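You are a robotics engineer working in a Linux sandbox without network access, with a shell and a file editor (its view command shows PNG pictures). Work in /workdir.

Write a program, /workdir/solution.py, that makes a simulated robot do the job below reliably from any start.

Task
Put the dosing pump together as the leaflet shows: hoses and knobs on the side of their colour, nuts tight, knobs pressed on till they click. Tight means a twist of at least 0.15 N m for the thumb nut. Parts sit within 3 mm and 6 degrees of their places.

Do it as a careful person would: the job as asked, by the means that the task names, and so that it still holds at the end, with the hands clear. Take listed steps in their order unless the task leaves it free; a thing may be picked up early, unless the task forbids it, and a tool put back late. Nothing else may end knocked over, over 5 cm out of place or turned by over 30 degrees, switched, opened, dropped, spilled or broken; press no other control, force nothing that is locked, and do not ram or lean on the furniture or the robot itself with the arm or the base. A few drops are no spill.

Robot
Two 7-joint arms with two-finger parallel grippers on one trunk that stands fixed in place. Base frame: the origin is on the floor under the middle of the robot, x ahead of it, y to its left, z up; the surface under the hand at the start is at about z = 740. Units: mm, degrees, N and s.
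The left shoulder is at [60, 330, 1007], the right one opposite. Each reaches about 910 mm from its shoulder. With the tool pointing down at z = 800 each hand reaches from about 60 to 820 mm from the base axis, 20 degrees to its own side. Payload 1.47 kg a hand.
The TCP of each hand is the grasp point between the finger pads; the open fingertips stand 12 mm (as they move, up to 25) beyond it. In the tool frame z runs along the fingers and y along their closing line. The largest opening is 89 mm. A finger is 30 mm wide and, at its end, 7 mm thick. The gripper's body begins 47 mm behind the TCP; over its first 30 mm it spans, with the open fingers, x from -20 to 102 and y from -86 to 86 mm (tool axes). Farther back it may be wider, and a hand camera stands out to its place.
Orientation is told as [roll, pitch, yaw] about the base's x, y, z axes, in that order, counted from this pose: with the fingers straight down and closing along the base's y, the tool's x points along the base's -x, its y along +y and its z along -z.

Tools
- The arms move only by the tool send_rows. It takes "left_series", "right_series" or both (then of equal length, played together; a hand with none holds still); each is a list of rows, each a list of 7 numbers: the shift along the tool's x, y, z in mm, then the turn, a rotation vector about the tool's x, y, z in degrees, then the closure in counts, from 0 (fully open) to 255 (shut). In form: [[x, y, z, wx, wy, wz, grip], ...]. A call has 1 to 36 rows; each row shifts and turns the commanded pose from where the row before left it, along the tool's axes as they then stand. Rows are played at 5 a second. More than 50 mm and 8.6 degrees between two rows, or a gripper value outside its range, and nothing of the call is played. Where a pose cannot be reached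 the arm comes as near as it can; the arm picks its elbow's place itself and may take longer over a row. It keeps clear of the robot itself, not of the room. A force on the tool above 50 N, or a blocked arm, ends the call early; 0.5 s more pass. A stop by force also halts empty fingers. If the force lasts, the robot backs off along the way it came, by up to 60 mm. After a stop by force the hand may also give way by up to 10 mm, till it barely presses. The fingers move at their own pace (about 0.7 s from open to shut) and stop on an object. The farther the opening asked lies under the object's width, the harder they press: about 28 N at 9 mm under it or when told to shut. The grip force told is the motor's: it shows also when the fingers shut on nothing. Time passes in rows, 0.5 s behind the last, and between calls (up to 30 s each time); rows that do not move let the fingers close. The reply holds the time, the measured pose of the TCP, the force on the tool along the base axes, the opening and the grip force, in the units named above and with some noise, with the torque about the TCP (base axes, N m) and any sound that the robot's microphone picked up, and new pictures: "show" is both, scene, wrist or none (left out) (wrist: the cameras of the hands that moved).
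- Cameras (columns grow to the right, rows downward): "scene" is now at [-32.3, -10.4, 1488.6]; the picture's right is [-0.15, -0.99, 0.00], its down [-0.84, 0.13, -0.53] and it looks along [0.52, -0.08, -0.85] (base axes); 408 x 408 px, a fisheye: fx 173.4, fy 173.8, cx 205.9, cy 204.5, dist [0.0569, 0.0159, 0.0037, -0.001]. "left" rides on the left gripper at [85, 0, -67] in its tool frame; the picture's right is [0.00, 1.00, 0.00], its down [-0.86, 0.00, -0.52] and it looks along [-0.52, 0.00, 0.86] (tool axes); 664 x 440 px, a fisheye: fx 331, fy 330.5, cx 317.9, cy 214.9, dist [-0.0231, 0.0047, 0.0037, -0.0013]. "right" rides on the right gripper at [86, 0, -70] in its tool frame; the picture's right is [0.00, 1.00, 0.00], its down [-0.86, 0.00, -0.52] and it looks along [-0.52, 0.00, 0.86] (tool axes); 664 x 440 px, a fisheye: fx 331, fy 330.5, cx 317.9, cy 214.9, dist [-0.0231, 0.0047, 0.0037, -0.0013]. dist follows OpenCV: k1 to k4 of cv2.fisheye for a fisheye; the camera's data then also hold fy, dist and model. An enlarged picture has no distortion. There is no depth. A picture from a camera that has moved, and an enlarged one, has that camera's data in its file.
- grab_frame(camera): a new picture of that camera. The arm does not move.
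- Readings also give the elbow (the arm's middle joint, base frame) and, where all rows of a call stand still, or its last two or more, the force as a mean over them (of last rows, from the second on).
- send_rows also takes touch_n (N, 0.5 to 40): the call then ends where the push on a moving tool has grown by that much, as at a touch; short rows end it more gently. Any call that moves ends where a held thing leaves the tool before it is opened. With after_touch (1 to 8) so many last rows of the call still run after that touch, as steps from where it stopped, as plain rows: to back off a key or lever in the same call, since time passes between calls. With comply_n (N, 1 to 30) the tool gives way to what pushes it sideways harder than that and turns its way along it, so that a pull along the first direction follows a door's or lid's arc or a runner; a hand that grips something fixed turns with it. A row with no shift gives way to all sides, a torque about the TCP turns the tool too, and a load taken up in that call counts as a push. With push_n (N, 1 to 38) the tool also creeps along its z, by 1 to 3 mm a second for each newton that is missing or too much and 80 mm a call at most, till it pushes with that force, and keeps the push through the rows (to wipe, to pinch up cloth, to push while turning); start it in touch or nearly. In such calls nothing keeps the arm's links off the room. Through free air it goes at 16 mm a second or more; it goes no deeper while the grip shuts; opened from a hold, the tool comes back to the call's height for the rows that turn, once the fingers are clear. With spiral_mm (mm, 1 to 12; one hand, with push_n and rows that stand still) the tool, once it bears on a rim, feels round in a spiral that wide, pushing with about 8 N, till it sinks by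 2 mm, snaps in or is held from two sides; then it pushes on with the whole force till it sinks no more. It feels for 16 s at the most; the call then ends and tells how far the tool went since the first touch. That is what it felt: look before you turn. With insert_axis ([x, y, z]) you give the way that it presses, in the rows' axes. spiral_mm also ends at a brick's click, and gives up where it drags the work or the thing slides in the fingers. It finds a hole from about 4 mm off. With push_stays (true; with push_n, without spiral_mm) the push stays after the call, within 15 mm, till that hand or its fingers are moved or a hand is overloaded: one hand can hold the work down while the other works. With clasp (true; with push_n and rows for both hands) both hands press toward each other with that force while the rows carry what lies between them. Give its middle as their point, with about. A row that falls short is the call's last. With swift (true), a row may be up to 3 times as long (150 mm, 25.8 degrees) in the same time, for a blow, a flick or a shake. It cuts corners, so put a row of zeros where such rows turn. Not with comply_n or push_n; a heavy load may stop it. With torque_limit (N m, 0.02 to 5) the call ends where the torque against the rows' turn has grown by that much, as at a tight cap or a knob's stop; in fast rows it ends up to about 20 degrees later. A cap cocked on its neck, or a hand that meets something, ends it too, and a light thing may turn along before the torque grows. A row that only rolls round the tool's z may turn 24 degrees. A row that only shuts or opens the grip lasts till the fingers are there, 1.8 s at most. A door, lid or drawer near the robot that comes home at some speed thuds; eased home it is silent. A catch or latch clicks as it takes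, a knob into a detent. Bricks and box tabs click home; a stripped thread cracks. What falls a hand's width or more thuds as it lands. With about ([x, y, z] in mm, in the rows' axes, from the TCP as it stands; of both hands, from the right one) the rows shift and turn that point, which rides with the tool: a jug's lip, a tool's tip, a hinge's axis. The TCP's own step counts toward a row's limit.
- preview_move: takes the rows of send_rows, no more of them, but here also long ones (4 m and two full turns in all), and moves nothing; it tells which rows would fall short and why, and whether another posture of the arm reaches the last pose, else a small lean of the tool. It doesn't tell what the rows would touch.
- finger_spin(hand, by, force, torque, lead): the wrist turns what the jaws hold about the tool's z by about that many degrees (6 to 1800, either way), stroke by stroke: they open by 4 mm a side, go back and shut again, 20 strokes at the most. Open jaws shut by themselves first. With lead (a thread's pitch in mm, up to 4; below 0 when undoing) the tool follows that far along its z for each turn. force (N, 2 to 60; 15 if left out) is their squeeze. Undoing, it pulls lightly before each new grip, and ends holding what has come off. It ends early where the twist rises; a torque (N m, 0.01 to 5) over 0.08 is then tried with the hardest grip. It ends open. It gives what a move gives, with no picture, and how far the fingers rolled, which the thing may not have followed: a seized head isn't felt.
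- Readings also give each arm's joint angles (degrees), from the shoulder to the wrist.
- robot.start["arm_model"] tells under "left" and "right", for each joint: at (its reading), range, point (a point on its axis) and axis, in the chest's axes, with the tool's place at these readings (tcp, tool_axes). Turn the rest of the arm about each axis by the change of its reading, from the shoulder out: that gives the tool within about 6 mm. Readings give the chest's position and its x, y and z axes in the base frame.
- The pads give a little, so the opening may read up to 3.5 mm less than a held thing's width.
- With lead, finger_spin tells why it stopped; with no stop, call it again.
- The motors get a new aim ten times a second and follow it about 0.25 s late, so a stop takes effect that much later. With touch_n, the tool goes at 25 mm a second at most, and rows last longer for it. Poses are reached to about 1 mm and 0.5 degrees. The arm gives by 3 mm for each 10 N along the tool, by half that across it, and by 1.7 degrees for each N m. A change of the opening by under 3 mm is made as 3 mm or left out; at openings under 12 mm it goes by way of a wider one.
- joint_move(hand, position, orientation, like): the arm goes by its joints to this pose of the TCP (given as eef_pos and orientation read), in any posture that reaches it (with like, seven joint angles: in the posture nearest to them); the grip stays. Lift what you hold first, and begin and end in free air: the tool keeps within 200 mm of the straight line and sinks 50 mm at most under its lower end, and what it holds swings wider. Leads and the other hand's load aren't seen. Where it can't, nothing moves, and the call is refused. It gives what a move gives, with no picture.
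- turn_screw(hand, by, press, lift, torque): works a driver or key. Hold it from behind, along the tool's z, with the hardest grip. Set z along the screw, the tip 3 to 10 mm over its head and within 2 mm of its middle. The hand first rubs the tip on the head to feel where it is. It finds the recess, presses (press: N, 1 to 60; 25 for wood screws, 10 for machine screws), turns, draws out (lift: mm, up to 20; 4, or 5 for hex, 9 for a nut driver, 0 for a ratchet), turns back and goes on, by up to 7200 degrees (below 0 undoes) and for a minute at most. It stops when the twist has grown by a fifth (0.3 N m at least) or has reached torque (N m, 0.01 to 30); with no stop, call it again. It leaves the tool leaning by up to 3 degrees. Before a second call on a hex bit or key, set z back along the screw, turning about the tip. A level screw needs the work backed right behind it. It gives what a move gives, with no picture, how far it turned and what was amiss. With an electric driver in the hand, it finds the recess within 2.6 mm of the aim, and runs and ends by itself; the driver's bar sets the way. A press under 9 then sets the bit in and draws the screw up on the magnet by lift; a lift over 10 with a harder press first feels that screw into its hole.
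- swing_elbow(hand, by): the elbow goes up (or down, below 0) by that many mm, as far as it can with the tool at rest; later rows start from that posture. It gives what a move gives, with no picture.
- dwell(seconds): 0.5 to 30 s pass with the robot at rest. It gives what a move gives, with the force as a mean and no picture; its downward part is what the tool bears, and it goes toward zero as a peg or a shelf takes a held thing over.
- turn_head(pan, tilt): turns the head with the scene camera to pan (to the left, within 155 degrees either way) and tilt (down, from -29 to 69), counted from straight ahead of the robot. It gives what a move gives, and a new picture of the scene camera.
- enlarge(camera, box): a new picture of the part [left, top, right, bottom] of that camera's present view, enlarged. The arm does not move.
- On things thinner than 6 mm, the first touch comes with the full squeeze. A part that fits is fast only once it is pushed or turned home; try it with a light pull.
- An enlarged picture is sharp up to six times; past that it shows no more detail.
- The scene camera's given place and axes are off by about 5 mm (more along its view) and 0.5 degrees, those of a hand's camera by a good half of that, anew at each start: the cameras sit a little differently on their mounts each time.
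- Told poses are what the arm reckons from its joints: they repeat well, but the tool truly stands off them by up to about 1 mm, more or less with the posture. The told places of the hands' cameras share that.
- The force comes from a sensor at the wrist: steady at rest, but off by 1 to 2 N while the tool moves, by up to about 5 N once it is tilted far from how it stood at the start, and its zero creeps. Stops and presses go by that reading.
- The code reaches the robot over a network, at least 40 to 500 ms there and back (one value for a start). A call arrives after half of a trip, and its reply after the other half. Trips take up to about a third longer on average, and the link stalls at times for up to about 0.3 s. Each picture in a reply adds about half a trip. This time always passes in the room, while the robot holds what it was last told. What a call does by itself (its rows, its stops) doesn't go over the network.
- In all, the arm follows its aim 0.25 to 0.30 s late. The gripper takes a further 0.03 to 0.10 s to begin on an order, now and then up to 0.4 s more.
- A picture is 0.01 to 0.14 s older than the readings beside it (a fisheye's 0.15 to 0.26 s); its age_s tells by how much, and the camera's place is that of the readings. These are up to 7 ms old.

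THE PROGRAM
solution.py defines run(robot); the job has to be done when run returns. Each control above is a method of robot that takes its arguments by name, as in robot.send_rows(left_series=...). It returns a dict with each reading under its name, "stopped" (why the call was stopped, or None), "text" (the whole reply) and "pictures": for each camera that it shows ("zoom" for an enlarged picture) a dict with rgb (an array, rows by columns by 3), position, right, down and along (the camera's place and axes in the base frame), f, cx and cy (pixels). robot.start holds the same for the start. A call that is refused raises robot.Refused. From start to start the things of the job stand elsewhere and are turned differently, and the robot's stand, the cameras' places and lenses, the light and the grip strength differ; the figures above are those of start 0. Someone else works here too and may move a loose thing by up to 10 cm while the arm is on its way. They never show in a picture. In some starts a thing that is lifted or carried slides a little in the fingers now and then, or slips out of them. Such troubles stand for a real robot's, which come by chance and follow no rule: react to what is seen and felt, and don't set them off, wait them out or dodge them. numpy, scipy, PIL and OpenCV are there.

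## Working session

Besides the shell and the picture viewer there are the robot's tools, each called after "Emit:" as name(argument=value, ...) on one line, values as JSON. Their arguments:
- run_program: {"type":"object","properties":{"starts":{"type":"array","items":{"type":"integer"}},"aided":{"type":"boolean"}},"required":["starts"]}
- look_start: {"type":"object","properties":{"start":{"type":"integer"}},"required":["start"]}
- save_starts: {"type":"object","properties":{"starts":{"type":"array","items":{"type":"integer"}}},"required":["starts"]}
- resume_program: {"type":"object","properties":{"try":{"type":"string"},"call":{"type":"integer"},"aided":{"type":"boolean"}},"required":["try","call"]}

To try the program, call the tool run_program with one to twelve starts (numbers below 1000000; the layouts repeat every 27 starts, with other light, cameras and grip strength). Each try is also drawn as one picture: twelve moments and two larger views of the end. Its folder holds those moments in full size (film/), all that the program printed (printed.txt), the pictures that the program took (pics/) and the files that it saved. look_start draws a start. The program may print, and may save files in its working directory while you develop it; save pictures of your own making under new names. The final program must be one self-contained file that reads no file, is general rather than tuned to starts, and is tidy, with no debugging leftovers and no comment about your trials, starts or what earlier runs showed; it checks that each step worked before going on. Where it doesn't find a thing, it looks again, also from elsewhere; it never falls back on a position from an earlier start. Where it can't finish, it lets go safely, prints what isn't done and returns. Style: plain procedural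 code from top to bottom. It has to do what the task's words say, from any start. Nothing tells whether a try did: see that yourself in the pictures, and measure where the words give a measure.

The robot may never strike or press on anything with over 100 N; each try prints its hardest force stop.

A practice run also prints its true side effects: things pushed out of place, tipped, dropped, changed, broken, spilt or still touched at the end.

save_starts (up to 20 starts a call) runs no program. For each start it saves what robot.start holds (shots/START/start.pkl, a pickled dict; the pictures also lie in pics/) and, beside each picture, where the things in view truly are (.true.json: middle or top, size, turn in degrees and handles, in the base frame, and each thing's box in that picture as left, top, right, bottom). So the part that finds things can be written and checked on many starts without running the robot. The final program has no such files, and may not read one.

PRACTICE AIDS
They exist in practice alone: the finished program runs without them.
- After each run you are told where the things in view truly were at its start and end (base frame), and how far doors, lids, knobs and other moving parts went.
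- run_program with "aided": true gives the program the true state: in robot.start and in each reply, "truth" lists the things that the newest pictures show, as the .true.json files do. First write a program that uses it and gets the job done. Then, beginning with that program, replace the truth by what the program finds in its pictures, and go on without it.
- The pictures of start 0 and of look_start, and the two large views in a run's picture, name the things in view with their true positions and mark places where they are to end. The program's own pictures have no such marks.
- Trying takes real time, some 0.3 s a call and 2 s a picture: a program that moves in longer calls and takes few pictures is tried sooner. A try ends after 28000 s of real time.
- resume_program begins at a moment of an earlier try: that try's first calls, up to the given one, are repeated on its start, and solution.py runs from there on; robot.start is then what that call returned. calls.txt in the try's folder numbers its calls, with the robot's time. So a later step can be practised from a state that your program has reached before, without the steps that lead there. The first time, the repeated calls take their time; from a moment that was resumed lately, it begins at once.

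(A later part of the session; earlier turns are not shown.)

```bash
cd /workdir && wc -l src/* dev/*.py && cat src/a_head.py src/b_shapes.py
```

```text
    93 src/a_head.py
   169 src/b_shapes.py
   121 src/c_motion.py
   226 src/d_vision.py
   198 src/e_find.py
   101 src/f_plan.py
   280 src/g_steps.py
    20 dev/aid.py
    53 dev/base.py
    25 dev/c1.py
    11 dev/e1.py
    24 dev/e10.py
    25 dev/e2.py
    25 dev/e3.py
    15 dev/e4.py
    26 dev/e5.py
    37 dev/e6.py
    48 dev/e7.py
    46 dev/e8.py
    18 dev/e9.py
    37 dev/f1.py
    13 dev/f2.py
    31 dev/f3.py
    79 dev/fit0.py
    41 dev/hooks.py
    14 dev/ins.py
    21 dev/lay.py
    14 dev/lib.py
    17 dev/mont.py
    20 dev/ortho.py
    28 dev/plan1.py
     9 dev/r1.py
    12 dev/r2.py
    36 dev/rp.py
    16 dev/show.py
    35 dev/t1.py
    15 dev/tops.py
  1999 total
"""Assembles the twin dosing pump: rotors, rollers, hoses, covers, thumb nuts, knobs.

Poses are 4 x 4 matrices in the base frame (mm). A part's frame has its origin in the middle of
its underside; the pump's frame has its origin in the middle of its deck, with x toward the blue
side and y toward the pump heads. Things are spotted by their colours and then measured by fitting
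the outline of their shape to enlarged pictures of the hand cameras.
"""
from itertools import islice, product
from types import SimpleNamespace

import cv2
import numpy as np
from scipy.ndimage import gaussian_filter1d, map_coordinates
from scipy.optimize import linear_sum_assignment
from scipy.spatial.transform import Rotation

HANDS = ("left", "right")
TABLE = 740.0
TRAY = TABLE + 4
DECK = TABLE + 52
LOOK_Z = 900.0
TRAVEL_Z = 935.0
HOVER = 15.0
SECOND_LOOK = 30.0
DETOUR = 100.0
MAX_STRETCH = 640.0
MAX_TWIST = 160.0
NUT_TORQUE = 0.22
FINGERS_DOWN = np.diag([-1.0, 1.0, -1.0, 1.0])

job = SimpleNamespace()


class Trouble(Exception):
    """The job cannot go on; the text says why."""


class Lost(Trouble):
    """A part is not where it should be."""


# ---------------------------------------------------------------- poses

def shift(x=0.0, y=0.0, z=0.0):
    pose = np.eye(4)
    pose[:3, 3] = x, y, z
    return pose


def turn(x=0.0, y=0.0, z=0.0):
    pose = np.eye(4)
    pose[:3, :3] = cv2.Rodrigues(np.radians([x, y, z]))[0]
    return pose


def nudge(six):
    return shift(*six[:3]) @ turn(*six[3:])


def inverse(pose):
    return np.linalg.inv(pose)


def apply(pose, points):
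    return np.asarray(points, float) @ pose[:3, :3].T + pose[:3, 3]


def rotvec(pose):
    return Rotation.from_matrix(pose[:3, :3]).as_rotvec(degrees=True)


def heading(vector):
    return np.degrees(np.arctan2(vector[1], vector[0]))


def apart(pose, other):
    """The level distance between two poses."""
    return float(np.linalg.norm(pose[:2, 3] - other[:2, 3]))


def level(pose):
    """The upright pose at the same place and with the same heading."""
    return shift(*pose[:3, 3]) @ turn(z=heading(pose[:3, 0]))


def raised(pose, by):
    return shift(z=by) @ pose


def at_height(pose, z):
    return raised(pose, z - pose[2, 3])


# ---------------------------------------------------------------- shapes
# A shape is a list of convex solids: (corners, colour, layer). A solid hides the outline of
# those on its own or a lower layer; one without a colour only hides.

SIDE = {"yellow": -1, "blue": 1}
HEAD = {colour: shift(60 * side, 30, 0) for colour, side in SIDE.items()}
SOCKET = {colour: shift(60 * side, -10, 0) for colour, side in SIDE.items()}
KNOB_SHAFT = {colour: shift(27 * side, -62, 0) for colour, side in SIDE.items()}

# The parts, in the leaflet's order. width: between the pads; tip: the fingertips' height on the part;
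# entry: how far above its seat it comes near other things; rest: how far above its seat it rests
# before it is made fast; spins: turns that leave it the same; the others: how the hand may stand on it.
ALL_ROUND = range(0, 360, 20)
KINDS = {name: SimpleNamespace(**dict(zip(("width", "tip", "entry", "rest", "spins", "headings", "tilts", "asides"), row)))
         for name, *row in (
             ("rotor", 18, 5, 52, 0, (0, 180), (0, 180), (0, 10, 20), (0, -6, 6)),
             ("roller", 15, 8.5, 40, 0, ALL_ROUND, (0, 180), (0,), (-8.5,)),
             ("hose", 12, 8, 20, 0, (0,), (0, 90, 180, 270), (0, 8, 16), (0,)),
             ("cover", 20, 31.5, 25, 0, (0,), ALL_ROUND, (0, 8, 16), (0,)),
             ("nut", 24, 2, 10, 5.7, ALL_ROUND, range(0, 360, 40), (0,), (0, -5, 5)),
             ("knob", 22, 3, 11, 0.5, ALL_ROUND, range(0, 360, 40), (0, 10, 20), (0, -5, 5)))}
ROUND = ("roller", "nut", "knob")
# Large parts come first, so that their details are not taken for small parts.
STOCK = (("cover", [None] * 2), ("hose", SIDE), ("rotor", [None] * 2), ("knob", SIDE), ("nut", [None] * 2),
         ("roller", [None] * 4))


def box(x0, x1, y0, y1, z0, z1):
    return np.array([[x, y, z] for x in (x0, x1) for y in (y0, y1) for z in (z0, z1)], float)


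def lathe(profile, x=0.0, y=0.0, sides=40):
    a = np.arange(sides) * 2 * np.pi / sides
    return np.vstack([np.c_[x + r * np.cos(a), y + r * np.sin(a), np.full(sides, z)] for r, z in profile])


def horseshoe(radius, legs, z, count=17):
    """Points along a half circle on the +y side, with straight legs toward -y."""
    a = np.linspace(0, np.pi, count)
    arc = np.c_[radius * np.cos(a), radius * np.sin(a)]
    return np.c_[np.vstack([[radius, -legs], arc, [-radius, -legs]]), np.full(count + 2, z)]


def wall(inner, outer, legs, z0, z1, colour):
    rims = np.stack([horseshoe(r, legs, z) for r in (inner, outer) for z in (z0, z1)], 1)
    return [(np.vstack(pair), colour, 0) for pair in zip(rims, rims[1:])]


def placed(shape, pose):
    return [(apply(pose, corners), colour, layer) for corners, colour, layer in shape]


def as_hider(shape, layer):
    return [(corners, None, layer) for corners, colour, _ in shape if colour != "clear"]


def corners_of(shape, pose):
    return apply(pose, np.vstack([solid[0] for solid in shape]))


def pump_shape():
    shape = []
    for colour, side in SIDE.items():
        frame = [box(-34.4, 34.4, y, y + 1.8, 0, 5.7) for y in (-8.4, 6.6)]
        frame += [box(x, x + 1.8, -8.4, 8.4, 0, 5.7) for x in (-34.4, 32.6)]
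        shaft = [(box(-3, 3, -6, 6, 0, 18), None, 1), (lathe([(2.8, 18), (2.8, 43)], sides=16), None, 1),
                 (lathe([(2.8, 43), (2.8, 51), (1.8, 52)], sides=16), "edge", 3)]
        shape += placed([(corners, colour, 0) for corners in frame], SOCKET[colour])
        shape += placed(wall(32.1, 35, 29.8, 0, 9.5, "dark") + shaft, HEAD[colour])
        shape += placed([(lathe([(3, 0), (3, 9.8), (2, 10.8)], sides=16), "edge", 1)], KNOB_SHAFT[colour])
        shape.append((box(48 * side, 106 * side, -72, -56, 0, 0), colour, 0))
    return shape


def part_shape(kind, colour):
    if kind == "rotor":
        shape = [(lathe([(21.5, 0), (21.5, 3)], sides=64), "red", 0), (box(-6, 6, -9, 9, 3, 23.8), "red", 0),
                 (box(-3.4, 3.4, -6.4, 6.4, 23.8, 23.8), "dark", 1)]
        for x in (-14, 14):
            shape += [(lathe([(2.5, 3), (2.5, 17)], x, sides=12), None, 0),
                      (lathe([(2.5, 17), (1.5, 18)], x, sides=20), "steel", 1)]
        return shape
    if kind == "roller":
        return [(lathe([(7.5, 0), (7.5, 17.4), (7, 17.9)]), "white", 0), (lathe([(2.95, 16.7)]), "dark", 1)]
    if kind == "hose":
        barbs = [(box(x - 4, x + 4, -20, -6, 8, 16), None, 0) for x in (-27, 27)]
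        loop = placed(wall(22, 32, 34, 2, 16, None), shift(y=40))
        return [(box(-32.5, 32.5, -6, 6, 0, 24), colour, 0)] + barbs + loop
    if kind == "cover":
        plate = np.vstack([horseshoe(38.5, 29, z, 33) for z in (27.5, 29.5)])
        return [(plate, "clear", 0), (lathe([(10, 29.5), (10, 41.5), (9.5, 42)]), "black", 1)]
    if kind == "nut":
        return [(lathe([(12, 0), (12, 12.4), (11.5, 12.9)]), "black", 0), (lathe([(3.3, 12.4)]), "dark", 1)]
    return [(lathe([(10.5, 0), (10.5, 16), (9.2, 17.7)]), colour, 0)]


def finger_length(opening):
    """How far the fingertips stand beyond the TCP."""
    return float(np.interp(opening, [0, 20, 30, 47, 68, 89], [24.8, 25.0, 24.6, 23.2, 19.4, 12.2]))


def finger_shape(opening):
    tip, half = finger_length(opening), opening / 2
    shape = [(box(-20, 32, -45, 45, -70, -47), None, 9)]
    for side in (-1, 1):
        pad = box(-15.5, 15.5, half * side, (half + 8) * side, tip - 30, tip)
        root = box(-15.5, 15.5, half * side, (half + 22) * side, tip - 60, tip - 30)
        shape.append((np.vstack([pad, root]), None, 9))
    return shape


def patch(x0, x1, y0, y1, z, step=1.5):
    return np.array([[x, y, z] for x in np.arange(x0, x1 + 0.1, step) for y in np.arange(y0, y1 + 0.1, step)])


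def ring(inner, outer, z):
    points = patch(-outer, outer, -outer, outer, z)
    radius = np.hypot(points[:, 0], points[:, 1])
    return points[(inner <= radius) & (radius <= outer)]


def border(corners, step=3.0):
    """Points along the closed line through the corners."""
    sides = zip(corners, np.roll(corners, -1, 0))
    return np.vstack([np.linspace(a, b, int(np.linalg.norm(b - a) / step) + 1, endpoint=False) for a, b in sides])


def rectangle(x, y, z):
    return border(np.array([[x, y, z], [-x, y, z], [-x, -y, z], [x, -y, z]], float))


def tops(shape):
    """Points along the upper rims of the solids."""
    rims = [cv2.convexHull(corners[:, :2].astype(np.float32))[:, 0] for corners, _, _ in shape]
    return np.vstack([border(np.c_[rim, np.full(len(rim), solid[0][:, 2].max())]) for rim, solid in zip(rims, shape)])


def marks(kind, colour):
    """What a thing looks like from above: (colour, weight, points that should or should not show it)."""
    if kind == "pump":
        labels = [(hue, 0.3, patch(-26, 26, -5, 5, 0) + [77 * side, -64, 0]) for hue, side in SIDE.items()]
        frames = [(hue, 0.4, apply(SOCKET[hue], rectangle(33, 7, 5))) for hue in SIDE]
        return labels + frames + [(hue, -0.3, rectangle(45, 70, 0) + [-60 * side, 0, 0]) for hue, side in SIDE.items()]
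    if kind == "tray":
        return [("brown", 1, rectangle(122, 112, 4)), ("brown", -1, rectangle(138, 128, 4))]
    if kind == "rotor":
        pins = np.vstack([ring(0, 1.5, 18) + [x, 0, 0] for x in (-14, 14)])
        return [("red", 1, ring(10, 19, 3)), ("red", -1, ring(26, 30, 3)), ("red", -0.3, pins), ("white", 0.2, pins)]
    if kind == "roller":
        return [("white", 1, ring(4.5, 6.5, 18)), ("white", -1, ring(14, 17, 9))]
    if kind == "hose":
        return [(colour, 0.7, patch(-30, 30, -3, 3, 24)), (colour, -1, rectangle(42, 22, 12)),
                ("beige", 0.4, border(horseshoe(27, 30, 12)) + [0, 40, 0])]
    if kind == "cover":
        return [("black", 0.5, ring(5, 8, 42)), ("grey", 0.8, border(horseshoe(34, 25, 29))),
                ("grey", -0.8, border(horseshoe(46, 35, 20))), ("black", -0.5, ring(22, 25, 36))]
    if kind == "nut":
        return [("black", 1, ring(5, 10, 13)), ("black", -1.5, ring(17, 20, 6))]
    return [(colour, 1, ring(0, 8, 18)), (colour, -3, ring(18, 21, 9))]



PUMP = pump_shape()
PUMP_BODY = [(box(-115, 115, -80, 80, TABLE - DECK, 0), None, 0)]
PUMP_TOPS = np.vstack([tops(PUMP_BODY), tops(PUMP) * [1, 1, 0] + [0, 0, 30]])
TRAY_BODY = [(box(-130, 130, -120, 120, 0, 9), None, 0)]
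STUD = [(lathe([(3, 18), (3, 52)], sides=12), None, 8)]
```

```bash
cd /workdir && cat src/c_motion.py src/d_vision.py
```

```text
# ---------------------------------------------------------------- moving

def call(tool, **arguments):
    reply = getattr(job.robot, tool)(**arguments)
    if "left_eef_pos" in reply:
        job.reply = reply
    job.heard += [row for row in reply["text"].splitlines() if row.startswith("heard")]
    return reply


def reading(hand, name):
    return np.array(job.reply[f"{hand}_{name}"], float)


def tool_pose(hand):
    pose = shift(*reading(hand, "eef_pos"))
    pose[:3, :3] = Rotation.from_euler("xyz", reading(hand, "orientation"), degrees=True).as_matrix()
    return pose @ FINGERS_DOWN


def arm_figures(hand, pose):
    """The distance from the shoulder to the wrist, and the last joint's angle, at this tool pose."""
    x, y, z = (job.shoulder[hand] - pose[:3, 3]) @ pose[:3, :3] + [0, 0, 247]
    return np.hypot(np.hypot(x, y) - 76, z), heading([-x, -y])


def reaches(hand, pose):
    stretch, twist = arm_figures(hand, pose)
    return 230 < stretch < MAX_STRETCH and abs(twist) < MAX_TWIST


def within_reach(hand, pose):
    """The pose, drawn toward the shoulder as far as it takes to reach it."""
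    inward = job.shoulder[hand][:2] - pose[:2, 3]
    while arm_figures(hand, pose)[0] > MAX_STRETCH:
        pose = shift(*(3 * inward / np.linalg.norm(inward))) @ pose
    return pose


def outward_pose(hand, place, twist=0.0):
    """The tool pointing down at the place, its camera on the side away from the shoulder."""
    return shift(*place) @ turn(z=heading(np.array(place) - job.shoulder[hand]) + 180 + twist) @ FINGERS_DOWN


def plain_posture(hand, pose):
    """Joint angles for the pose with the elbow upright."""
    wrist = apply(pose, [0, 0, -247]) - job.shoulder[hand]
    out, up = np.hypot(*wrist[:2]) - 76, wrist[2]
    span = min(np.hypot(out, up), 645)
    upper, fore = 297.7, 351.2
    at_shoulder = np.degrees(np.arccos((upper ** 2 + span ** 2 - fore ** 2) / (2 * upper * span)))
    at_elbow = np.degrees(np.arccos((upper ** 2 + fore ** 2 - span ** 2) / (2 * upper * fore)))
    second = heading([up, out]) - at_shoulder - 10.2
    fourth = 202.9 - at_elbow
    mirror = 1 if hand == "right" else -1
    last = -mirror * arm_figures(hand, pose)[1]
    return [float(angle) for angle in (mirror * heading(wrist), second, 0, fourth, 0, 180 - second - fourth, last)]


def send(hand, rows, **options):
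    rows = [[float(value) for value in row] + [job.closure[hand]] for row in rows]
    return call("send_rows", **{f"{hand}_series": rows}, **options)


def line(hand, pose, step=30.0, settle=0, **options):
    """Moves the tool straight to the pose, by `step` mm a row; tells whether it got there unstopped."""
    start = job.aim[hand]
    change = inverse(start) @ pose
    way, spin = change[:3, 3], rotvec(change)
    count = int(np.ceil(max(np.linalg.norm(way) / step, np.linalg.norm(spin) / 8, 1)))
    rows = [[*(way @ turn(*spin * i / count)[:3, :3] / count), *spin / count] for i in range(count)]
    rows += [[0] * 6] * settle
    for first in range(0, len(rows), 36):
        reply = send(hand, rows[first:first + 36], **options)
        if reply["stopped"]:
            done = (inverse(start) @ tool_pose(hand))[:3, 3] @ way / max(way @ way, 1e-9)
            on_line = "row's line" in reply["text"]
            job.aim[hand] = start @ shift(*way * done) @ turn(*spin * done) if on_line else tool_pose(hand)
            return False
    job.aim[hand] = pose
    return True


def rise(hand):
    """Takes the tool up to the height at which it travels."""
    for _ in range(2):
        if job.aim[hand][2, 3] < TRAVEL_Z - 15:
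            line(hand, within_reach(hand, at_height(job.aim[hand], TRAVEL_Z)))


def jump(hand, pose):
    """Moves through free air by the joints, into the plain posture."""
    pose = within_reach(hand, pose)
    angles = Rotation.from_matrix((pose @ FINGERS_DOWN)[:3, :3]).as_euler("xyz", degrees=True)
    try:
        reply = call("joint_move", hand=hand, position=pose[:3, 3].tolist(), orientation=angles.tolist(),
                     like=plain_posture(hand, pose))
        job.aim[hand] = tool_pose(hand) if reply["stopped"] else pose
    except job.robot.Refused:
        line(hand, pose)


def park(hand):
    if not job.parked[hand]:
        rise(hand)
        jump(hand, outward_pose(hand, job.shoulder[hand] + [300, 170 if hand == "left" else -170, -10]))
        job.parked[hand] = True


def take_turn(hand):
    """Gets the other arm out of the way, and this one up."""
    park("left" if hand == "right" else "right")
    job.parked[hand] = False
    rise(hand)


def set_fingers(hand, opening):
    job.closure[hand] = int(np.clip(round((88.8 - opening) / 0.3484), 0, 255))
    send(hand, [[0] * 6])


# ---------------------------------------------------------------- cameras

def camera_pose(picture):
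    pose = shift(*picture["position"])
    axes = np.array([picture["right"], picture["down"], picture["along"]]).T
    pose[:3, :3] = Rotation.from_matrix(axes).as_matrix()
    return pose


def project(lens, points):
    """The pixels of points given in the camera's frame."""
    x, y, z = np.moveaxis(points, -1, 0)
    if "dist" not in lens:
        z = np.maximum(z, 1.0)
        return np.stack([lens["cx"] + lens["f"] * x / z, lens["cy"] + lens["f"] * y / z], -1)
    radius = np.maximum(np.hypot(x, y), 1e-9)
    angle = np.arctan2(radius, z)
    scale = angle * np.polyval([*lens["dist"][::-1], 1], angle ** 2) / radius
    return np.stack([lens["cx"] + lens["f"] * scale * x, lens["cy"] + lens["fy"] * scale * y], -1)


def eye(view):
    return view.told @ job.mount_error[view.camera]


def enlarge(camera, frame):
    """A view of this part of the camera's picture. A camera's first view, which shows mostly the
    grey table, also sets its white balance."""
    picture = call("enlarge", camera=camera, box=[int(edge) for edge in frame])["pictures"]["zoom"]
    rgb = picture["rgb"].astype(np.float32)
    if camera not in job.balance:
        smooth = cv2.GaussianBlur(rgb, (0, 0), 2) + 1
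        job.balance[camera] = np.median(smooth[..., 1:2] / smooth, axis=(0, 1))
    view = SimpleNamespace(camera=camera, lens=picture, told=camera_pose(picture), rgb=rgb * job.balance[camera],
                           planes={}, hiders=[])
    if camera in HANDS:
        view.tool = view.told @ inverse(job.mount[camera])
        view.hiders = placed(finger_shape(float(reading(camera, "opening"))), view.tool)
    return view


def zoom(camera, points, margin=8.0):
    """An enlarged view that takes in the points."""
    lens = job.lens[camera]
    pose = tool_pose(camera) @ job.mount[camera] if camera in HANDS else camera_pose(lens)
    seen = apply(inverse(pose @ job.mount_error[camera]), points)
    pixels = project(lens, seen)
    height, width = lens["rgb"].shape[:2]
    half = np.ptp(pixels, axis=0).max() / 2 + margin * lens["f"] / np.linalg.norm(seen, axis=1).min()
    half = int(np.clip(half, width / 12, height / 2))
    x, y = np.clip((pixels.min(0) + pixels.max(0)) / 2, half, [width - half, height - half]).astype(int)
    return enlarge(camera, [x - half, y - half, x + half, y + half])


def overview(hand, place, twist=0.0):
    """A wide view from high above the place."""
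    take_turn(hand)
    tool = outward_pose(hand, place[:3, 3], twist) @ turn(y=21)
    jump(hand, shift(*(at_height(place, TABLE + 380) - tool @ job.mount[hand])[:3, 3]) @ tool)
    set_fingers(hand, 0 if job.held else 88)
    height, width = job.lens[hand]["rgb"].shape[:2]
    return enlarge(hand, [(width - height) / 2, 0, (width + height) / 2, height])


# ---------------------------------------------------------------- spotting things by their colours

SPOT_ANGLES = {"pump": range(0, 360, 5), "tray": range(0, 180, 3), "rotor": range(0, 180, 10),
               "hose": range(0, 360, 6), "cover": range(0, 360, 10)}


def ramp(values, low, high):
    return np.clip((values - low) / (high - low), 0, 1)


def colour_maps(view, middle, axis, z):
    """For a grid of places at height z: how much each of them shows each colour (0 to 1)."""
    x, y = np.meshgrid(middle[0] + axis, middle[1] + axis, indexing="ij")
    seen = apply(inverse(eye(view)), np.dstack([x, y, np.full_like(x, z)]))
    pixels = project(view.lens, seen).astype(np.float32)
    cell = axis[1] - axis[0]
    smooth = cv2.GaussianBlur(view.rgb, (0, 0), 0.35 * cell * view.lens["f"] / max(np.median(seen[..., 2]), 50))
    beyond = np.median(smooth[::8, ::8], axis=(0, 1)).tolist()
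    red, green, blue = cv2.split(np.log(cv2.remap(smooth, pixels, None, cv2.INTER_LINEAR, borderValue=beyond) + 4))
    redness, blueness, light = red - green, blue - green, (red + green + blue) / 3
    light -= cv2.medianBlur((light * 44).astype(np.uint8), 2 * int(45 / cell) + 1) / 44
    maps = {"red": ramp(redness, 0.45, 0.8), "yellow": ramp(-blueness, 0.45, 0.75), "blue": ramp(blueness, 0.15, 0.4),
            "grey": 1 - ramp(np.hypot(redness, blueness), 0.12, 0.25)}
    maps["brown"] = ramp(redness - blueness, 0.15, 0.3) * (1 - maps["yellow"]) * (1 - maps["red"])
    maps["beige"] = maps["brown"] * ramp(light, 0.15, 0.4)
    maps["white"] = maps["grey"] * ramp(light, 0.15, 0.45)
    maps["black"] = maps["grey"] * ramp(-light, 0.1, 0.35)
    return maps


def spot(view, kind, colour, around, radius):
    """The best places for a thing within `radius` of a pose and at its height: [(score, pose)]."""
    cell = 3.0 if kind in ("pump", "tray") else 1.5
    looks, angles = marks(kind, colour), SPOT_ANGLES.get(kind, [0])
    size = int(max(np.linalg.norm(points[:, :2], axis=1).max() for _, _, points in looks) / cell) + 1
    axis = np.arange(-int(radius / cell) - size, int(radius / cell) + size + 1) * cell
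    maps = {z: colour_maps(view, around[:2, 3], axis, around[2, 3] + z) for z in {look[2][0, 2] for look in looks}}
    scores = np.zeros((len(angles), len(axis), len(axis)), np.float32)
    for score, angle in zip(scores, angles):
        for hue, weight, points in looks:
            kernel = np.zeros((2 * size + 1, 2 * size + 1), np.float32)
            cells = np.round(apply(turn(z=angle), points)[:, :2] / cell).astype(int) + size
            np.add.at(kernel, tuple(cells.T), weight / len(points))
            score += cv2.filter2D(maps[points[0, 2]][hue].astype(np.float32), -1, kernel)
    best, found = scores.max(0), []
    best[np.hypot(axis[:, None], axis) > radius] = 0
    while best.max() > 0.35 and len(found) < 8:
        i, j = np.unravel_index(best.argmax(), best.shape)
        pose = shift(*around[:3, 3]) @ shift(axis[i], axis[j]) @ turn(z=angles[scores[:, i, j].argmax()])
        found.append((float(best[i, j]), pose))
        best[np.hypot(axis[:, None] - axis[i], axis - axis[j]) < 0.8 * size * cell] = 0
    return found


# ---------------------------------------------------------------- fitting outlines

def colour_plane(view, colour):
    """A picture in which things of this colour are bright."""
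    if colour not in view.planes:
        red, green, blue = cv2.split(cv2.GaussianBlur(view.rgb, (0, 0), 1.0))
        grey = (red + green + blue) / 3
        view.planes[colour] = {
            "blue": blue - red, "yellow": red - blue, "red": red - 2 * green, "steel": blue - 0.6 * red,
            "white": blue, "dark": -grey, "edge": grey, "clear": blue - 0.6 * red,
            "black": -grey - 2 * np.abs(red - blue)}[colour]
    return view.planes[colour]


def outline(view, shape, pose, gap=5.0):
    """Points on the visible outline: in the shape's frame, with their outward normals in the picture."""
    to_camera = inverse(eye(view))
    hulls = []
    for corners, colour, layer in placed(shape, to_camera @ pose) + placed(view.hiders, to_camera):
        if corners[:, 2].min() < 5:
            continue
        pixels = project(view.lens, corners)
        order = cv2.convexHull(pixels.astype(np.float32), returnPoints=False)[:, 0]
        sides = np.roll(pixels[order], -1, 0) - pixels[order]
        lengths = np.linalg.norm(sides, axis=1) + 1e-9
        normals = sides[:, ::-1] * [1, -1] / lengths[:, None]
        hulls.append((corners[order], pixels[order], lengths, normals, colour, layer))
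    size = np.array(view.rgb.shape[1::-1])
    found = []
    for index, (corners, pixels, lengths, normals, colour, layer) in enumerate(hulls):
        if colour is None:
            continue
        ends = np.r_[0, np.cumsum(lengths)]
        along = np.arange(gap / 2, ends[-1], gap)
        side = np.searchsorted(ends, along, "right") - 1
        share = ((along - ends[side]) / lengths[side])[:, None]
        points = corners[side] * (1 - share) + np.roll(corners, -1, 0)[side] * share
        outside = project(view.lens, points) + 3 * normals[side]
        keep = np.all((outside > 10) & (outside < size - 10), axis=1)
        for other, (_, rim, _, facing, _, its_layer) in enumerate(hulls):
            if other != index and its_layer >= layer and keep.any():
                keep &= (outside @ facing.T - (rim * facing).sum(1)).max(1) > (0.5 if its_layer < 9 else 4)
        if keep.any():
            found.append((apply(inverse(to_camera @ pose), points[keep]), normals[side][keep], colour))
    return found


def edge_offsets(view, colour, pixels, normals, span):
    """How far along each normal the strongest edge of the colour lies (NaN where there is none)."""
    steps = np.arange(-span - 1, span + 1.01, 0.5)
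    places = pixels[:, None] + steps[:, None] * normals[:, None]
    profile = map_coordinates(colour_plane(view, colour), [places[..., 1], places[..., 0]], order=1, mode="nearest")
    slope = -2 * gaussian_filter1d(profile, 1.5, axis=1, order=1, mode="nearest")
    if colour == "edge":
        slope = np.abs(slope)
    best = slope[:, 1:-1].argmax(1) + 1
    before, peak, after = (slope[np.arange(len(best)), best + i] for i in (-1, 0, 1))
    offsets = steps[best] + np.clip((before - after) / np.minimum(before - 2 * peak + after, -1e-6), -2, 2) / 4
    return np.where((peak > 1.0) & (np.abs(offsets) < span), offsets, np.nan)


def match_edges(view, shape, pose, reach):
    """Outline points, their normals, and the pixels of the edges found within `reach` mm of them."""
    to_camera = inverse(eye(view)) @ pose
    matches = [(np.zeros((0, 3)), np.zeros((0, 2)), np.zeros((0, 2)))]
    for points, normals, colour in outline(view, shape, pose):
        seen = apply(to_camera, points)
        pixels = project(view.lens, seen)
        span = max(3.0, round(max(reach, 0.6) * view.lens["f"] / seen[:, 2].mean()))
        matches.append((points, normals, pixels + edge_offsets(view, colour, pixels, normals, span)[:, None] * normals))
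    return [np.concatenate(column) for column in zip(*matches)]


def misses(view, matches, pose, mount_change=np.eye(4)):
    points, normals, edges = matches
    pixels = project(view.lens, apply(inverse(eye(view) @ mount_change) @ pose, points))
    return ((pixels - edges) * normals).sum(1)


def robust_solve(errors, values, spread, softness):
    """Gauss-Newton with a Cauchy loss; `spread` is how far each value may be expected from zero."""
    free = np.flatnonzero(spread)
    for _ in range(4):
        now = errors(values)
        valid = np.isfinite(now)
        slopes = np.array([errors(values + 1e-3 * np.eye(len(values))[i]) - now for i in free]).T[valid] / 1e-3
        weighted = slopes.T / (1 + (now[valid] / softness) ** 2)
        prior = 1 / spread[free] ** 2
        values[free] -= np.linalg.solve(weighted @ slopes + np.diag(prior), weighted @ now[valid] + prior * values[free])
    return values


def fit(view, shape, guess, spread, reach=3.0, frame=np.eye(4)):
    """The pose near `guess` at which the shape's outline lies on the picture's edges, and the
    share of the outline that does. `spread` (mm, degrees) is along the axes of `guess @ frame`."""
    def pose_at(values):
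        return guess @ frame @ nudge(values) @ inverse(frame)

    values = np.zeros(6)
    for share in (1, 0.6, 0.3, 0.15, 0):
        matches = match_edges(view, shape, pose_at(values), reach * share)
        if len(matches[0]) < 20:
            return guess, 0.0
        values = robust_solve(lambda v: misses(view, matches, pose_at(v)), values, np.array(spread, float), 0.6 + 4 * share)
    tolerance = max(1.2, 0.35 * view.lens["f"] / np.linalg.norm(guess[:3, 3] - view.told[:3, 3]))
    return pose_at(values), float(np.mean(np.abs(misses(view, matches, pose_at(values))) < tolerance))
```

```bash
cd /workdir && cat src/e_find.py
```

```text
# ---------------------------------------------------------------- finding and measuring

def nearer_hand(place):
    return min(HANDS, key=lambda hand: np.linalg.norm(job.shoulder[hand] - place[:3, 3]))


def covers(shape, pose, place, margin=0.0):
    """Whether the shape, seen from above, takes in the place."""
    rim = cv2.convexHull(corners_of(shape, pose)[:, :2].astype(np.float32))
    return cv2.pointPolygonTest(rim, place[:2, 3].tolist(), True) > -margin


def floor_at(place):
    if covers(PUMP_BODY, job.pump, place):
        return DECK
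    return TRAY if any(covers(TRAY_BODY, tray, place) for tray in job.trays) else TABLE


def find_pump():
    """Looks for the pump with the head."""
    for pan, y in ((0, 0), (25, 250), (-25, -250)):
        job.lens["scene"] = call("turn_head", pan=pan, tilt=45)["pictures"]["scene"]
        view = zoom("scene", box(400, 900, y - 190, y + 190, TABLE, DECK))
        for score, pose in spot(view, "pump", None, shift(620, y, DECK), 330)[:1]:
            if score > 0.7:
                job.pump = pose
                return
    raise Trouble("the pump was not found")


def spot_pump(hand, radius):
    """Looks for the pump from above, near where it was."""
    for twist in (0, 50, -50):
        view = overview(hand, job.pump, twist)
        for score, pose in spot(view, "pump", None, at_height(job.pump, DECK), radius)[:1]:
            pose, share = fit(view, pump_with_parts(), pose, [6, 6, 2, 0.3, 0.3, 3], 6)
            note("spot pump", score, share, pose[:3, 3].round(1))
            if score > 0.45 and share > 0.4:
                job.pump = at_height(level(pose), DECK)
                return
    raise Trouble("the pump was lost from sight")


def calibrate(hand):
    """Finds how the hand's camera really sits, from views of the pump with the hand turned."""
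    middle = within_reach(hand, outward_pose(hand, [*job.pump[:2, 3], LOOK_Z]))[:3, 3]
    inward = (job.shoulder[hand] - middle) * [1, 1, 0]
    tools, pumps = [], []
    for back, twist in ((0, -120), (0, 0), (0, 120), (60, 40), (40, -60), (40, 80)):
        jump(hand, outward_pose(hand, middle + back * inward / np.linalg.norm(inward), twist))
        call("dwell", seconds=0.5)
        view = zoom(hand, corners_of(PUMP, job.pump))
        pump, _ = fit(view, PUMP, job.pump, [5, 5, 5, 0.3, 0.3, 2], 8)
        pump, share = fit(view, PUMP, pump, [5, 5, 5, 1, 1, 2], 1)
        if share > 0.5:
            tools.append(view.tool)
            pumps.append(pump)
        if len(tools) == 4:
            break
    if len(tools) < 3:
        raise Trouble(f"the {hand} camera does not show the pump clearly")

    def errors(values):
        offs = [inverse(job.pump @ nudge(values[6:])) @ tool @ nudge(values[:6]) @ inverse(tool) @ pump
                for tool, pump in zip(tools, pumps)]
        return np.concatenate([np.r_[off[:3, 3] / 0.15, rotvec(off) / 0.1] for off in offs])

    values = np.zeros(12)
    for softness in (100, 3):
        values = robust_solve(errors, values, np.array([3, 3, 3, 0.3, 0.3, 0.3, 20, 20, 0.3, 0.1, 0.1, 5]), softness)
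    job.mount_error[hand] = inverse(job.mount[hand]) @ nudge(values[:6]) @ job.mount[hand] @ job.mount_error[hand]
    job.pump = level(job.pump @ nudge(values[6:] * [1, 1, 0, 0, 0, 1]))
    note("calib", hand, np.round(values, 2), np.abs(errors(values)).max())


def find_tray(hand):
    """Finds the tray on the hand's side of the pump; gives a view of it."""
    expected = shift(job.pump[0, 3] + 25, job.pump[1, 3] + (290 if hand == "left" else -290), TRAY)
    for x, twist in ((0, 0), (-80, 40), (80, -40)):
        view = overview(hand, shift(x) @ expected, twist)
        for score, pose in spot(view, "tray", None, expected, 170)[:1]:
            if score > 0.6:
                job.trays.append(pose)
                return view
    raise Trouble(f"the {hand} tray was not found")


def recognise(parts, views, anywhere):
    """Gives the parts that have no place the likeliest one in the views, [(view, its middle)]."""
    for part in parts:
        known = [(other.shape, other.pose) for other in job.loose if other.pose is not None]
        known += [(other.shape, job.pump @ other.seat) for other in job.fitted]
        sides = [tray[1, 3] for tray in job.trays]
        found = []
        for (view, middle), z in product(views, (TRAY, DECK) if anywhere else (TRAY,)):
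            for score, pose in spot(view, part.kind, part.colour, at_height(middle, z), 170):
                floor = floor_at(pose)
                if abs(floor - z) <= (TRAY - TABLE) * anywhere and min(sides) - 130 < pose[1, 3] < max(sides) + 130:
                    doubt = sum(0.3 for kind, place in job.doubted if kind == part.kind and apart(place, pose) < 8)
                    if score > 0.65 and not any(covers(shape, place, pose, 2) for shape, place in known):
                        found.append((score - doubt, at_height(pose, floor)))
        if found:
            part.pose = max(found, key=lambda entry: entry[0])[1]
            note("found", part.kind, part.colour, part.pose[:3, 3].round(), round(heading(part.pose[:3, 0])), [round(f[0], 2) for f in found])


def search(near=None):
    """Looks for the parts whose place is not known: near a place first, then all round the work."""
    places = [*job.trays, job.pump, *(shift(-200) @ place for place in (job.pump, *job.trays))]
    if near is not None:
        places = [near] + sorted(places, key=lambda place: apart(place, near))
    for twist, place in product((0, 60), places):
        missing = [part for part in job.loose if part.pose is None]
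        if not missing:
            return
        recognise(missing, [(overview(nearer_hand(place), place, twist), place)], anywhere=True)
    if any(part.pose is None for part in job.loose):
        raise Trouble("not found: " + ", ".join(part.kind for part in job.loose if part.pose is None))


def survey():
    """Finds the pump, the trays and the parts, and calibrates the hands' cameras."""
    for hand in HANDS:
        park(hand)
    find_pump()
    views = []
    for hand in HANDS:
        spot_pump(hand, 60)
        calibrate(hand)
        views.append((find_tray(hand), job.trays[-1]))
    for kind, colours in STOCK:
        for colour in colours:
            shape = part_shape(kind, colour)
            job.loose.append(SimpleNamespace(kind=kind, colour=colour, shape=shape, tops=tops(shape), pose=None, seat=None))
    recognise(job.loose, views, anywhere=False)
    search()


def pump_with_parts():
    """The pump's shape, with what its parts hide of it."""
    hiders = [placed(as_hider(part.shape, 3 if part.kind == "nut" else 2), part.seat) for part in job.fitted]
    return sum(hiders, PUMP)


def sight_pump(hand, seat, hiders=()):
    """Measures the pump, most exactly at the seat; tells whether it stands about where it did."""
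    view = zoom(hand, corners_of(PUMP, job.pump))
    view.hiders += hiders
    pivot = seat @ shift(z=20)
    pump, share = fit(view, pump_with_parts(), at_height(job.pump, DECK), [2, 2, 0.7, 0.15, 0.15, 1], 3, pivot)
    note("pump", np.round((inverse(job.pump @ seat) @ pump @ seat)[:3, 3], 2), np.round(rotvec(inverse(job.pump) @ pump), 2), share)
    if share > 0.5:
        job.pump = level(pump @ pivot) @ inverse(pivot)
    return share > 0.5


def sight_loose(hand, part, reach):
    """Measures a loose part; tells whether it stands within about `reach` of where it did."""
    view = zoom(hand, corners_of(part.shape, part.pose), 8 + reach)
    spin = 0 if part.kind in ROUND else 4
    pose, share = fit(view, part.shape, part.pose, [reach, reach, 0, 0, 0, spin], reach)
    note("loose", part.kind, reach, np.round((inverse(part.pose) @ pose)[:3, 3], 2), np.round(rotvec(inverse(part.pose) @ pose)[2], 1), share)
    if share > 0.3:
        part.pose = pose
    return share > 0.3


def sight_held():
    """Measures how the held part has slid in the fingers."""
    held = job.held
    view = zoom(held.hand, corners_of(held.part.shape, tool_pose(held.hand) @ held.pose))
    view.hiders += placed([solid for colour in SIDE for solid in placed(STUD, HEAD[colour])], job.pump)
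    pads = inverse(held.pose) @ shift(z=18)
    spread = [0.7, 0.3, 3, 0, 2, 2 if held.part.kind == "cover" else 0]
    fits = [fit(view, held.part.shape, view.tool @ shift(z=slide) @ held.pose, spread, 1.5, pads) for slide in (0, 3, 6, -3)]
    note("held", held.part.kind, *[(np.round((inverse(view.tool) @ p @ pads)[:3, 3] - [0, 0, 18], 1).tolist(), np.round(rotvec(inverse(view.tool @ held.pose @ pads) @ p @ pads), 1).tolist()[1:], round(s, 2)) for p, s in fits])
    pose, share = max(fits, key=lambda entry: entry[1])
    if share > 0.4 and share > fits[0][1] + 0.1:
        held.pose = inverse(view.tool) @ pose


def sight_seated(hand, part, seat, height):
    """Where a part that should stand `height` over its seat stands, in the seat's frame; None if it is not there."""
    if not sight_pump(hand, seat, placed(as_hider(part.shape, 9), raised(job.pump @ seat, height))):
        return None
    goal = job.pump @ seat
    view = zoom(hand, corners_of(part.shape, raised(goal, height)), 12)
    if part.kind in ("rotor", "roller", "hose"):
        view.hiders += placed([solid for colour in SIDE for solid in placed(STUD, HEAD[colour])], job.pump)
    spread = [0.4, 0.4, 1.5, 0.3, 0.3, 0 if part.kind in ROUND else 3]
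    fits = [fit(view, part.shape, raised(goal, height + up), spread, 1.5) for up in (0, 4, 8)]
    note("seated", part.kind, height, *[(np.round((inverse(goal) @ p)[:3, 3], 1).tolist(), np.round(rotvec(inverse(goal) @ p), 1).tolist(), round(s, 2)) for p, s in fits])
    pose, share = max(fits, key=lambda entry: entry[1])
    if share < fits[0][1] + 0.1:
        pose, share = fits[0]
    return inverse(goal) @ pose if share > 0.25 else None
```

```bash
cd /workdir && cat src/f_plan.py
```

```text
# ---------------------------------------------------------------- choosing a grip

def grips(kind):
    """The ways to hold a part: (cost, the tool's pose in the part's frame, the width between the pads)."""
    spec = KINDS[kind]
    for aside, tilt, angle in product(spec.asides, spec.tilts, spec.headings):
        by_ends = kind == "hose" and angle % 180 == 90
        width, tip = (65, 12) if by_ends else (spec.width, spec.tip)
        cost = tilt / 4 + 3 * by_ends + 3 * (aside != spec.asides[0]) + 2 * (kind == "roller" and angle == 180)
        lean = turn(y=tilt) @ shift(z=finger_length(width)) @ FINGERS_DOWN
        # A roller is held off centre on the side away from the rotor's hub, whichever way the hand faces.
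        stand = shift(aside) @ turn(z=angle) if kind == "roller" else turn(z=angle) @ shift(aside)
        yield cost, raised(stand @ lean, tip + 14 * np.sin(np.radians(tilt))), width


def obstacles(but=None):
    """Points on the pump, the trays and the loose parts."""
    points = [apply(job.pump, PUMP_TOPS)] + [apply(tray, rectangle(128, 118, 9)) for tray in job.trays]
    if but is not None and floor_at(but.pose) == DECK:
        points = [apply(job.pump @ part.seat, part.tops) for part in job.fitted if not covers(part.shape, job.pump @ part.seat, but.pose)]
    points += [apply(part.pose, part.tops) for part in job.loose if part is not but]
    return np.vstack(points + [np.zeros((1, 3))])


def clearance(tool, opening, points):
    """The least gap between the points and the space that the hand sweeps on its way in."""
    x, y, z = apply(inverse(tool), points).T
    tip = finger_length(opening)
    gaps = [np.maximum.reduce([x0 - x, x - x1, np.abs(y) - half, z - depth]) for x0, x1, half, depth in (
        (-15, 15, opening / 2 + 9, tip), (-15, 15, opening / 2 + 26, tip - 24), (-20, 20, opening / 2 + 45, tip - 45),
        (-40, 105, 60, -47))]
    return float(np.min(gaps))


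def strain(hand, tool):
    """How awkward a pose is for the arm."""
    stretch, twist = arm_figures(hand, tool)
    return (twist / 100) ** 2 + max(stretch - 600, 0) / 15


def ways(part, goal):
    """The ways to take the part and to hold it at the goal."""
    spec, points = KINDS[part.kind], obstacles(part)
    points = points[np.linalg.norm(points[:, :2] - part.pose[:2, 3], axis=1) < 160]
    for hand, (cost, grip, width) in product(HANDS, grips(part.kind)):
        over = raised(goal, spec.entry + HOVER) @ grip
        if not reaches(hand, over):
            continue
        for spin in spec.spins:
            tool = part.pose @ turn(z=spin) @ grip
            if not reaches(hand, raised(tool, SECOND_LOOK)):
                continue
            for slack in (14, 6):
                gap = clearance(tool, width + slack, points) if len(points) else 9
                if gap > 0.5:
                    total = cost + strain(hand, over) + strain(hand, tool) + max(5 - gap, 0) + (14 - slack) / 2
                    yield SimpleNamespace(cost=total, hand=hand, grip=grip, spin=spin, width=width, opening=width + slack)


def best_way(part, goal, among=None):
    return min(islice(ways(part, goal), among), key=lambda way: way.cost, default=None)


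def empty_seats(kind):
    """The seats that still want a part of this kind: [(the side's colour, pose in the pump's frame)]."""
    if kind == "roller":
        seats = [(colour, job.rotors[colour] @ turn(z=angle) @ shift(-14, 0, 3)) for colour in SIDE for angle in (0, 180)]
    else:
        base = {"hose": SOCKET, "knob": KNOB_SHAFT}.get(kind, HEAD)
        seats = [(colour, raised(base[colour], 42 if kind == "nut" else 0)) for colour in SIDE]
    taken = [part.seat for part in job.fitted if part.kind == kind]
    return [(colour, seat) for colour, seat in seats if all(apart(seat, other) > 5 for other in taken)]


def moves(kind, pump, among=None):
    """Which loose part of this kind goes to which seat, and how: the way is None where no hand can do it."""
    parts, seats = [part for part in job.loose if part.kind == kind], empty_seats(kind)
    table = np.empty((len(parts), len(seats)), object)
    for (i, part), (j, (colour, seat)) in product(enumerate(parts), enumerate(seats)):
        suits = part.colour in (None, colour)
        way = best_way(part, pump @ seat, among) if suits else None
        cost = way.cost if way else 1e3 if suits else 1e6
        table[i, j] = SimpleNamespace(part=part, side=colour, seat=seat, way=way, cost=cost)
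    return table[linear_sum_assignment([[move.cost for move in row] for row in table])].tolist()


def best_draw():
    """The shortest shift of the pump that brings its seats within reach, clear of the trays."""
    rims = np.vstack([apply(tray, rectangle(130, 120, 0)) for tray in job.trays])
    best = (np.inf, np.eye(4))
    for length, angle in [(0, 0), *product(range(15, 121, 15), (180, 160, 200, 140, 220))]:
        draw = turn(z=angle) @ shift(length) @ turn(z=-angle)
        if length >= best[0]:
            break
        path = [apply(inverse(shift(*draw[:3, 3] * share) @ job.pump), rims) for share in (0.5, 1.0, 1 + 6 / max(length, 1))]
        if length == 0 or np.abs(np.vstack(path)[:, :2] / [121, 86]).max(1).min() > 1:
            stuck = sum(move.way is None for kind in KINDS for move in moves(kind, draw @ job.pump, 1))
            best = min(best, (length + DETOUR * stuck, draw), key=lambda entry: entry[0])
    return best[1]
```

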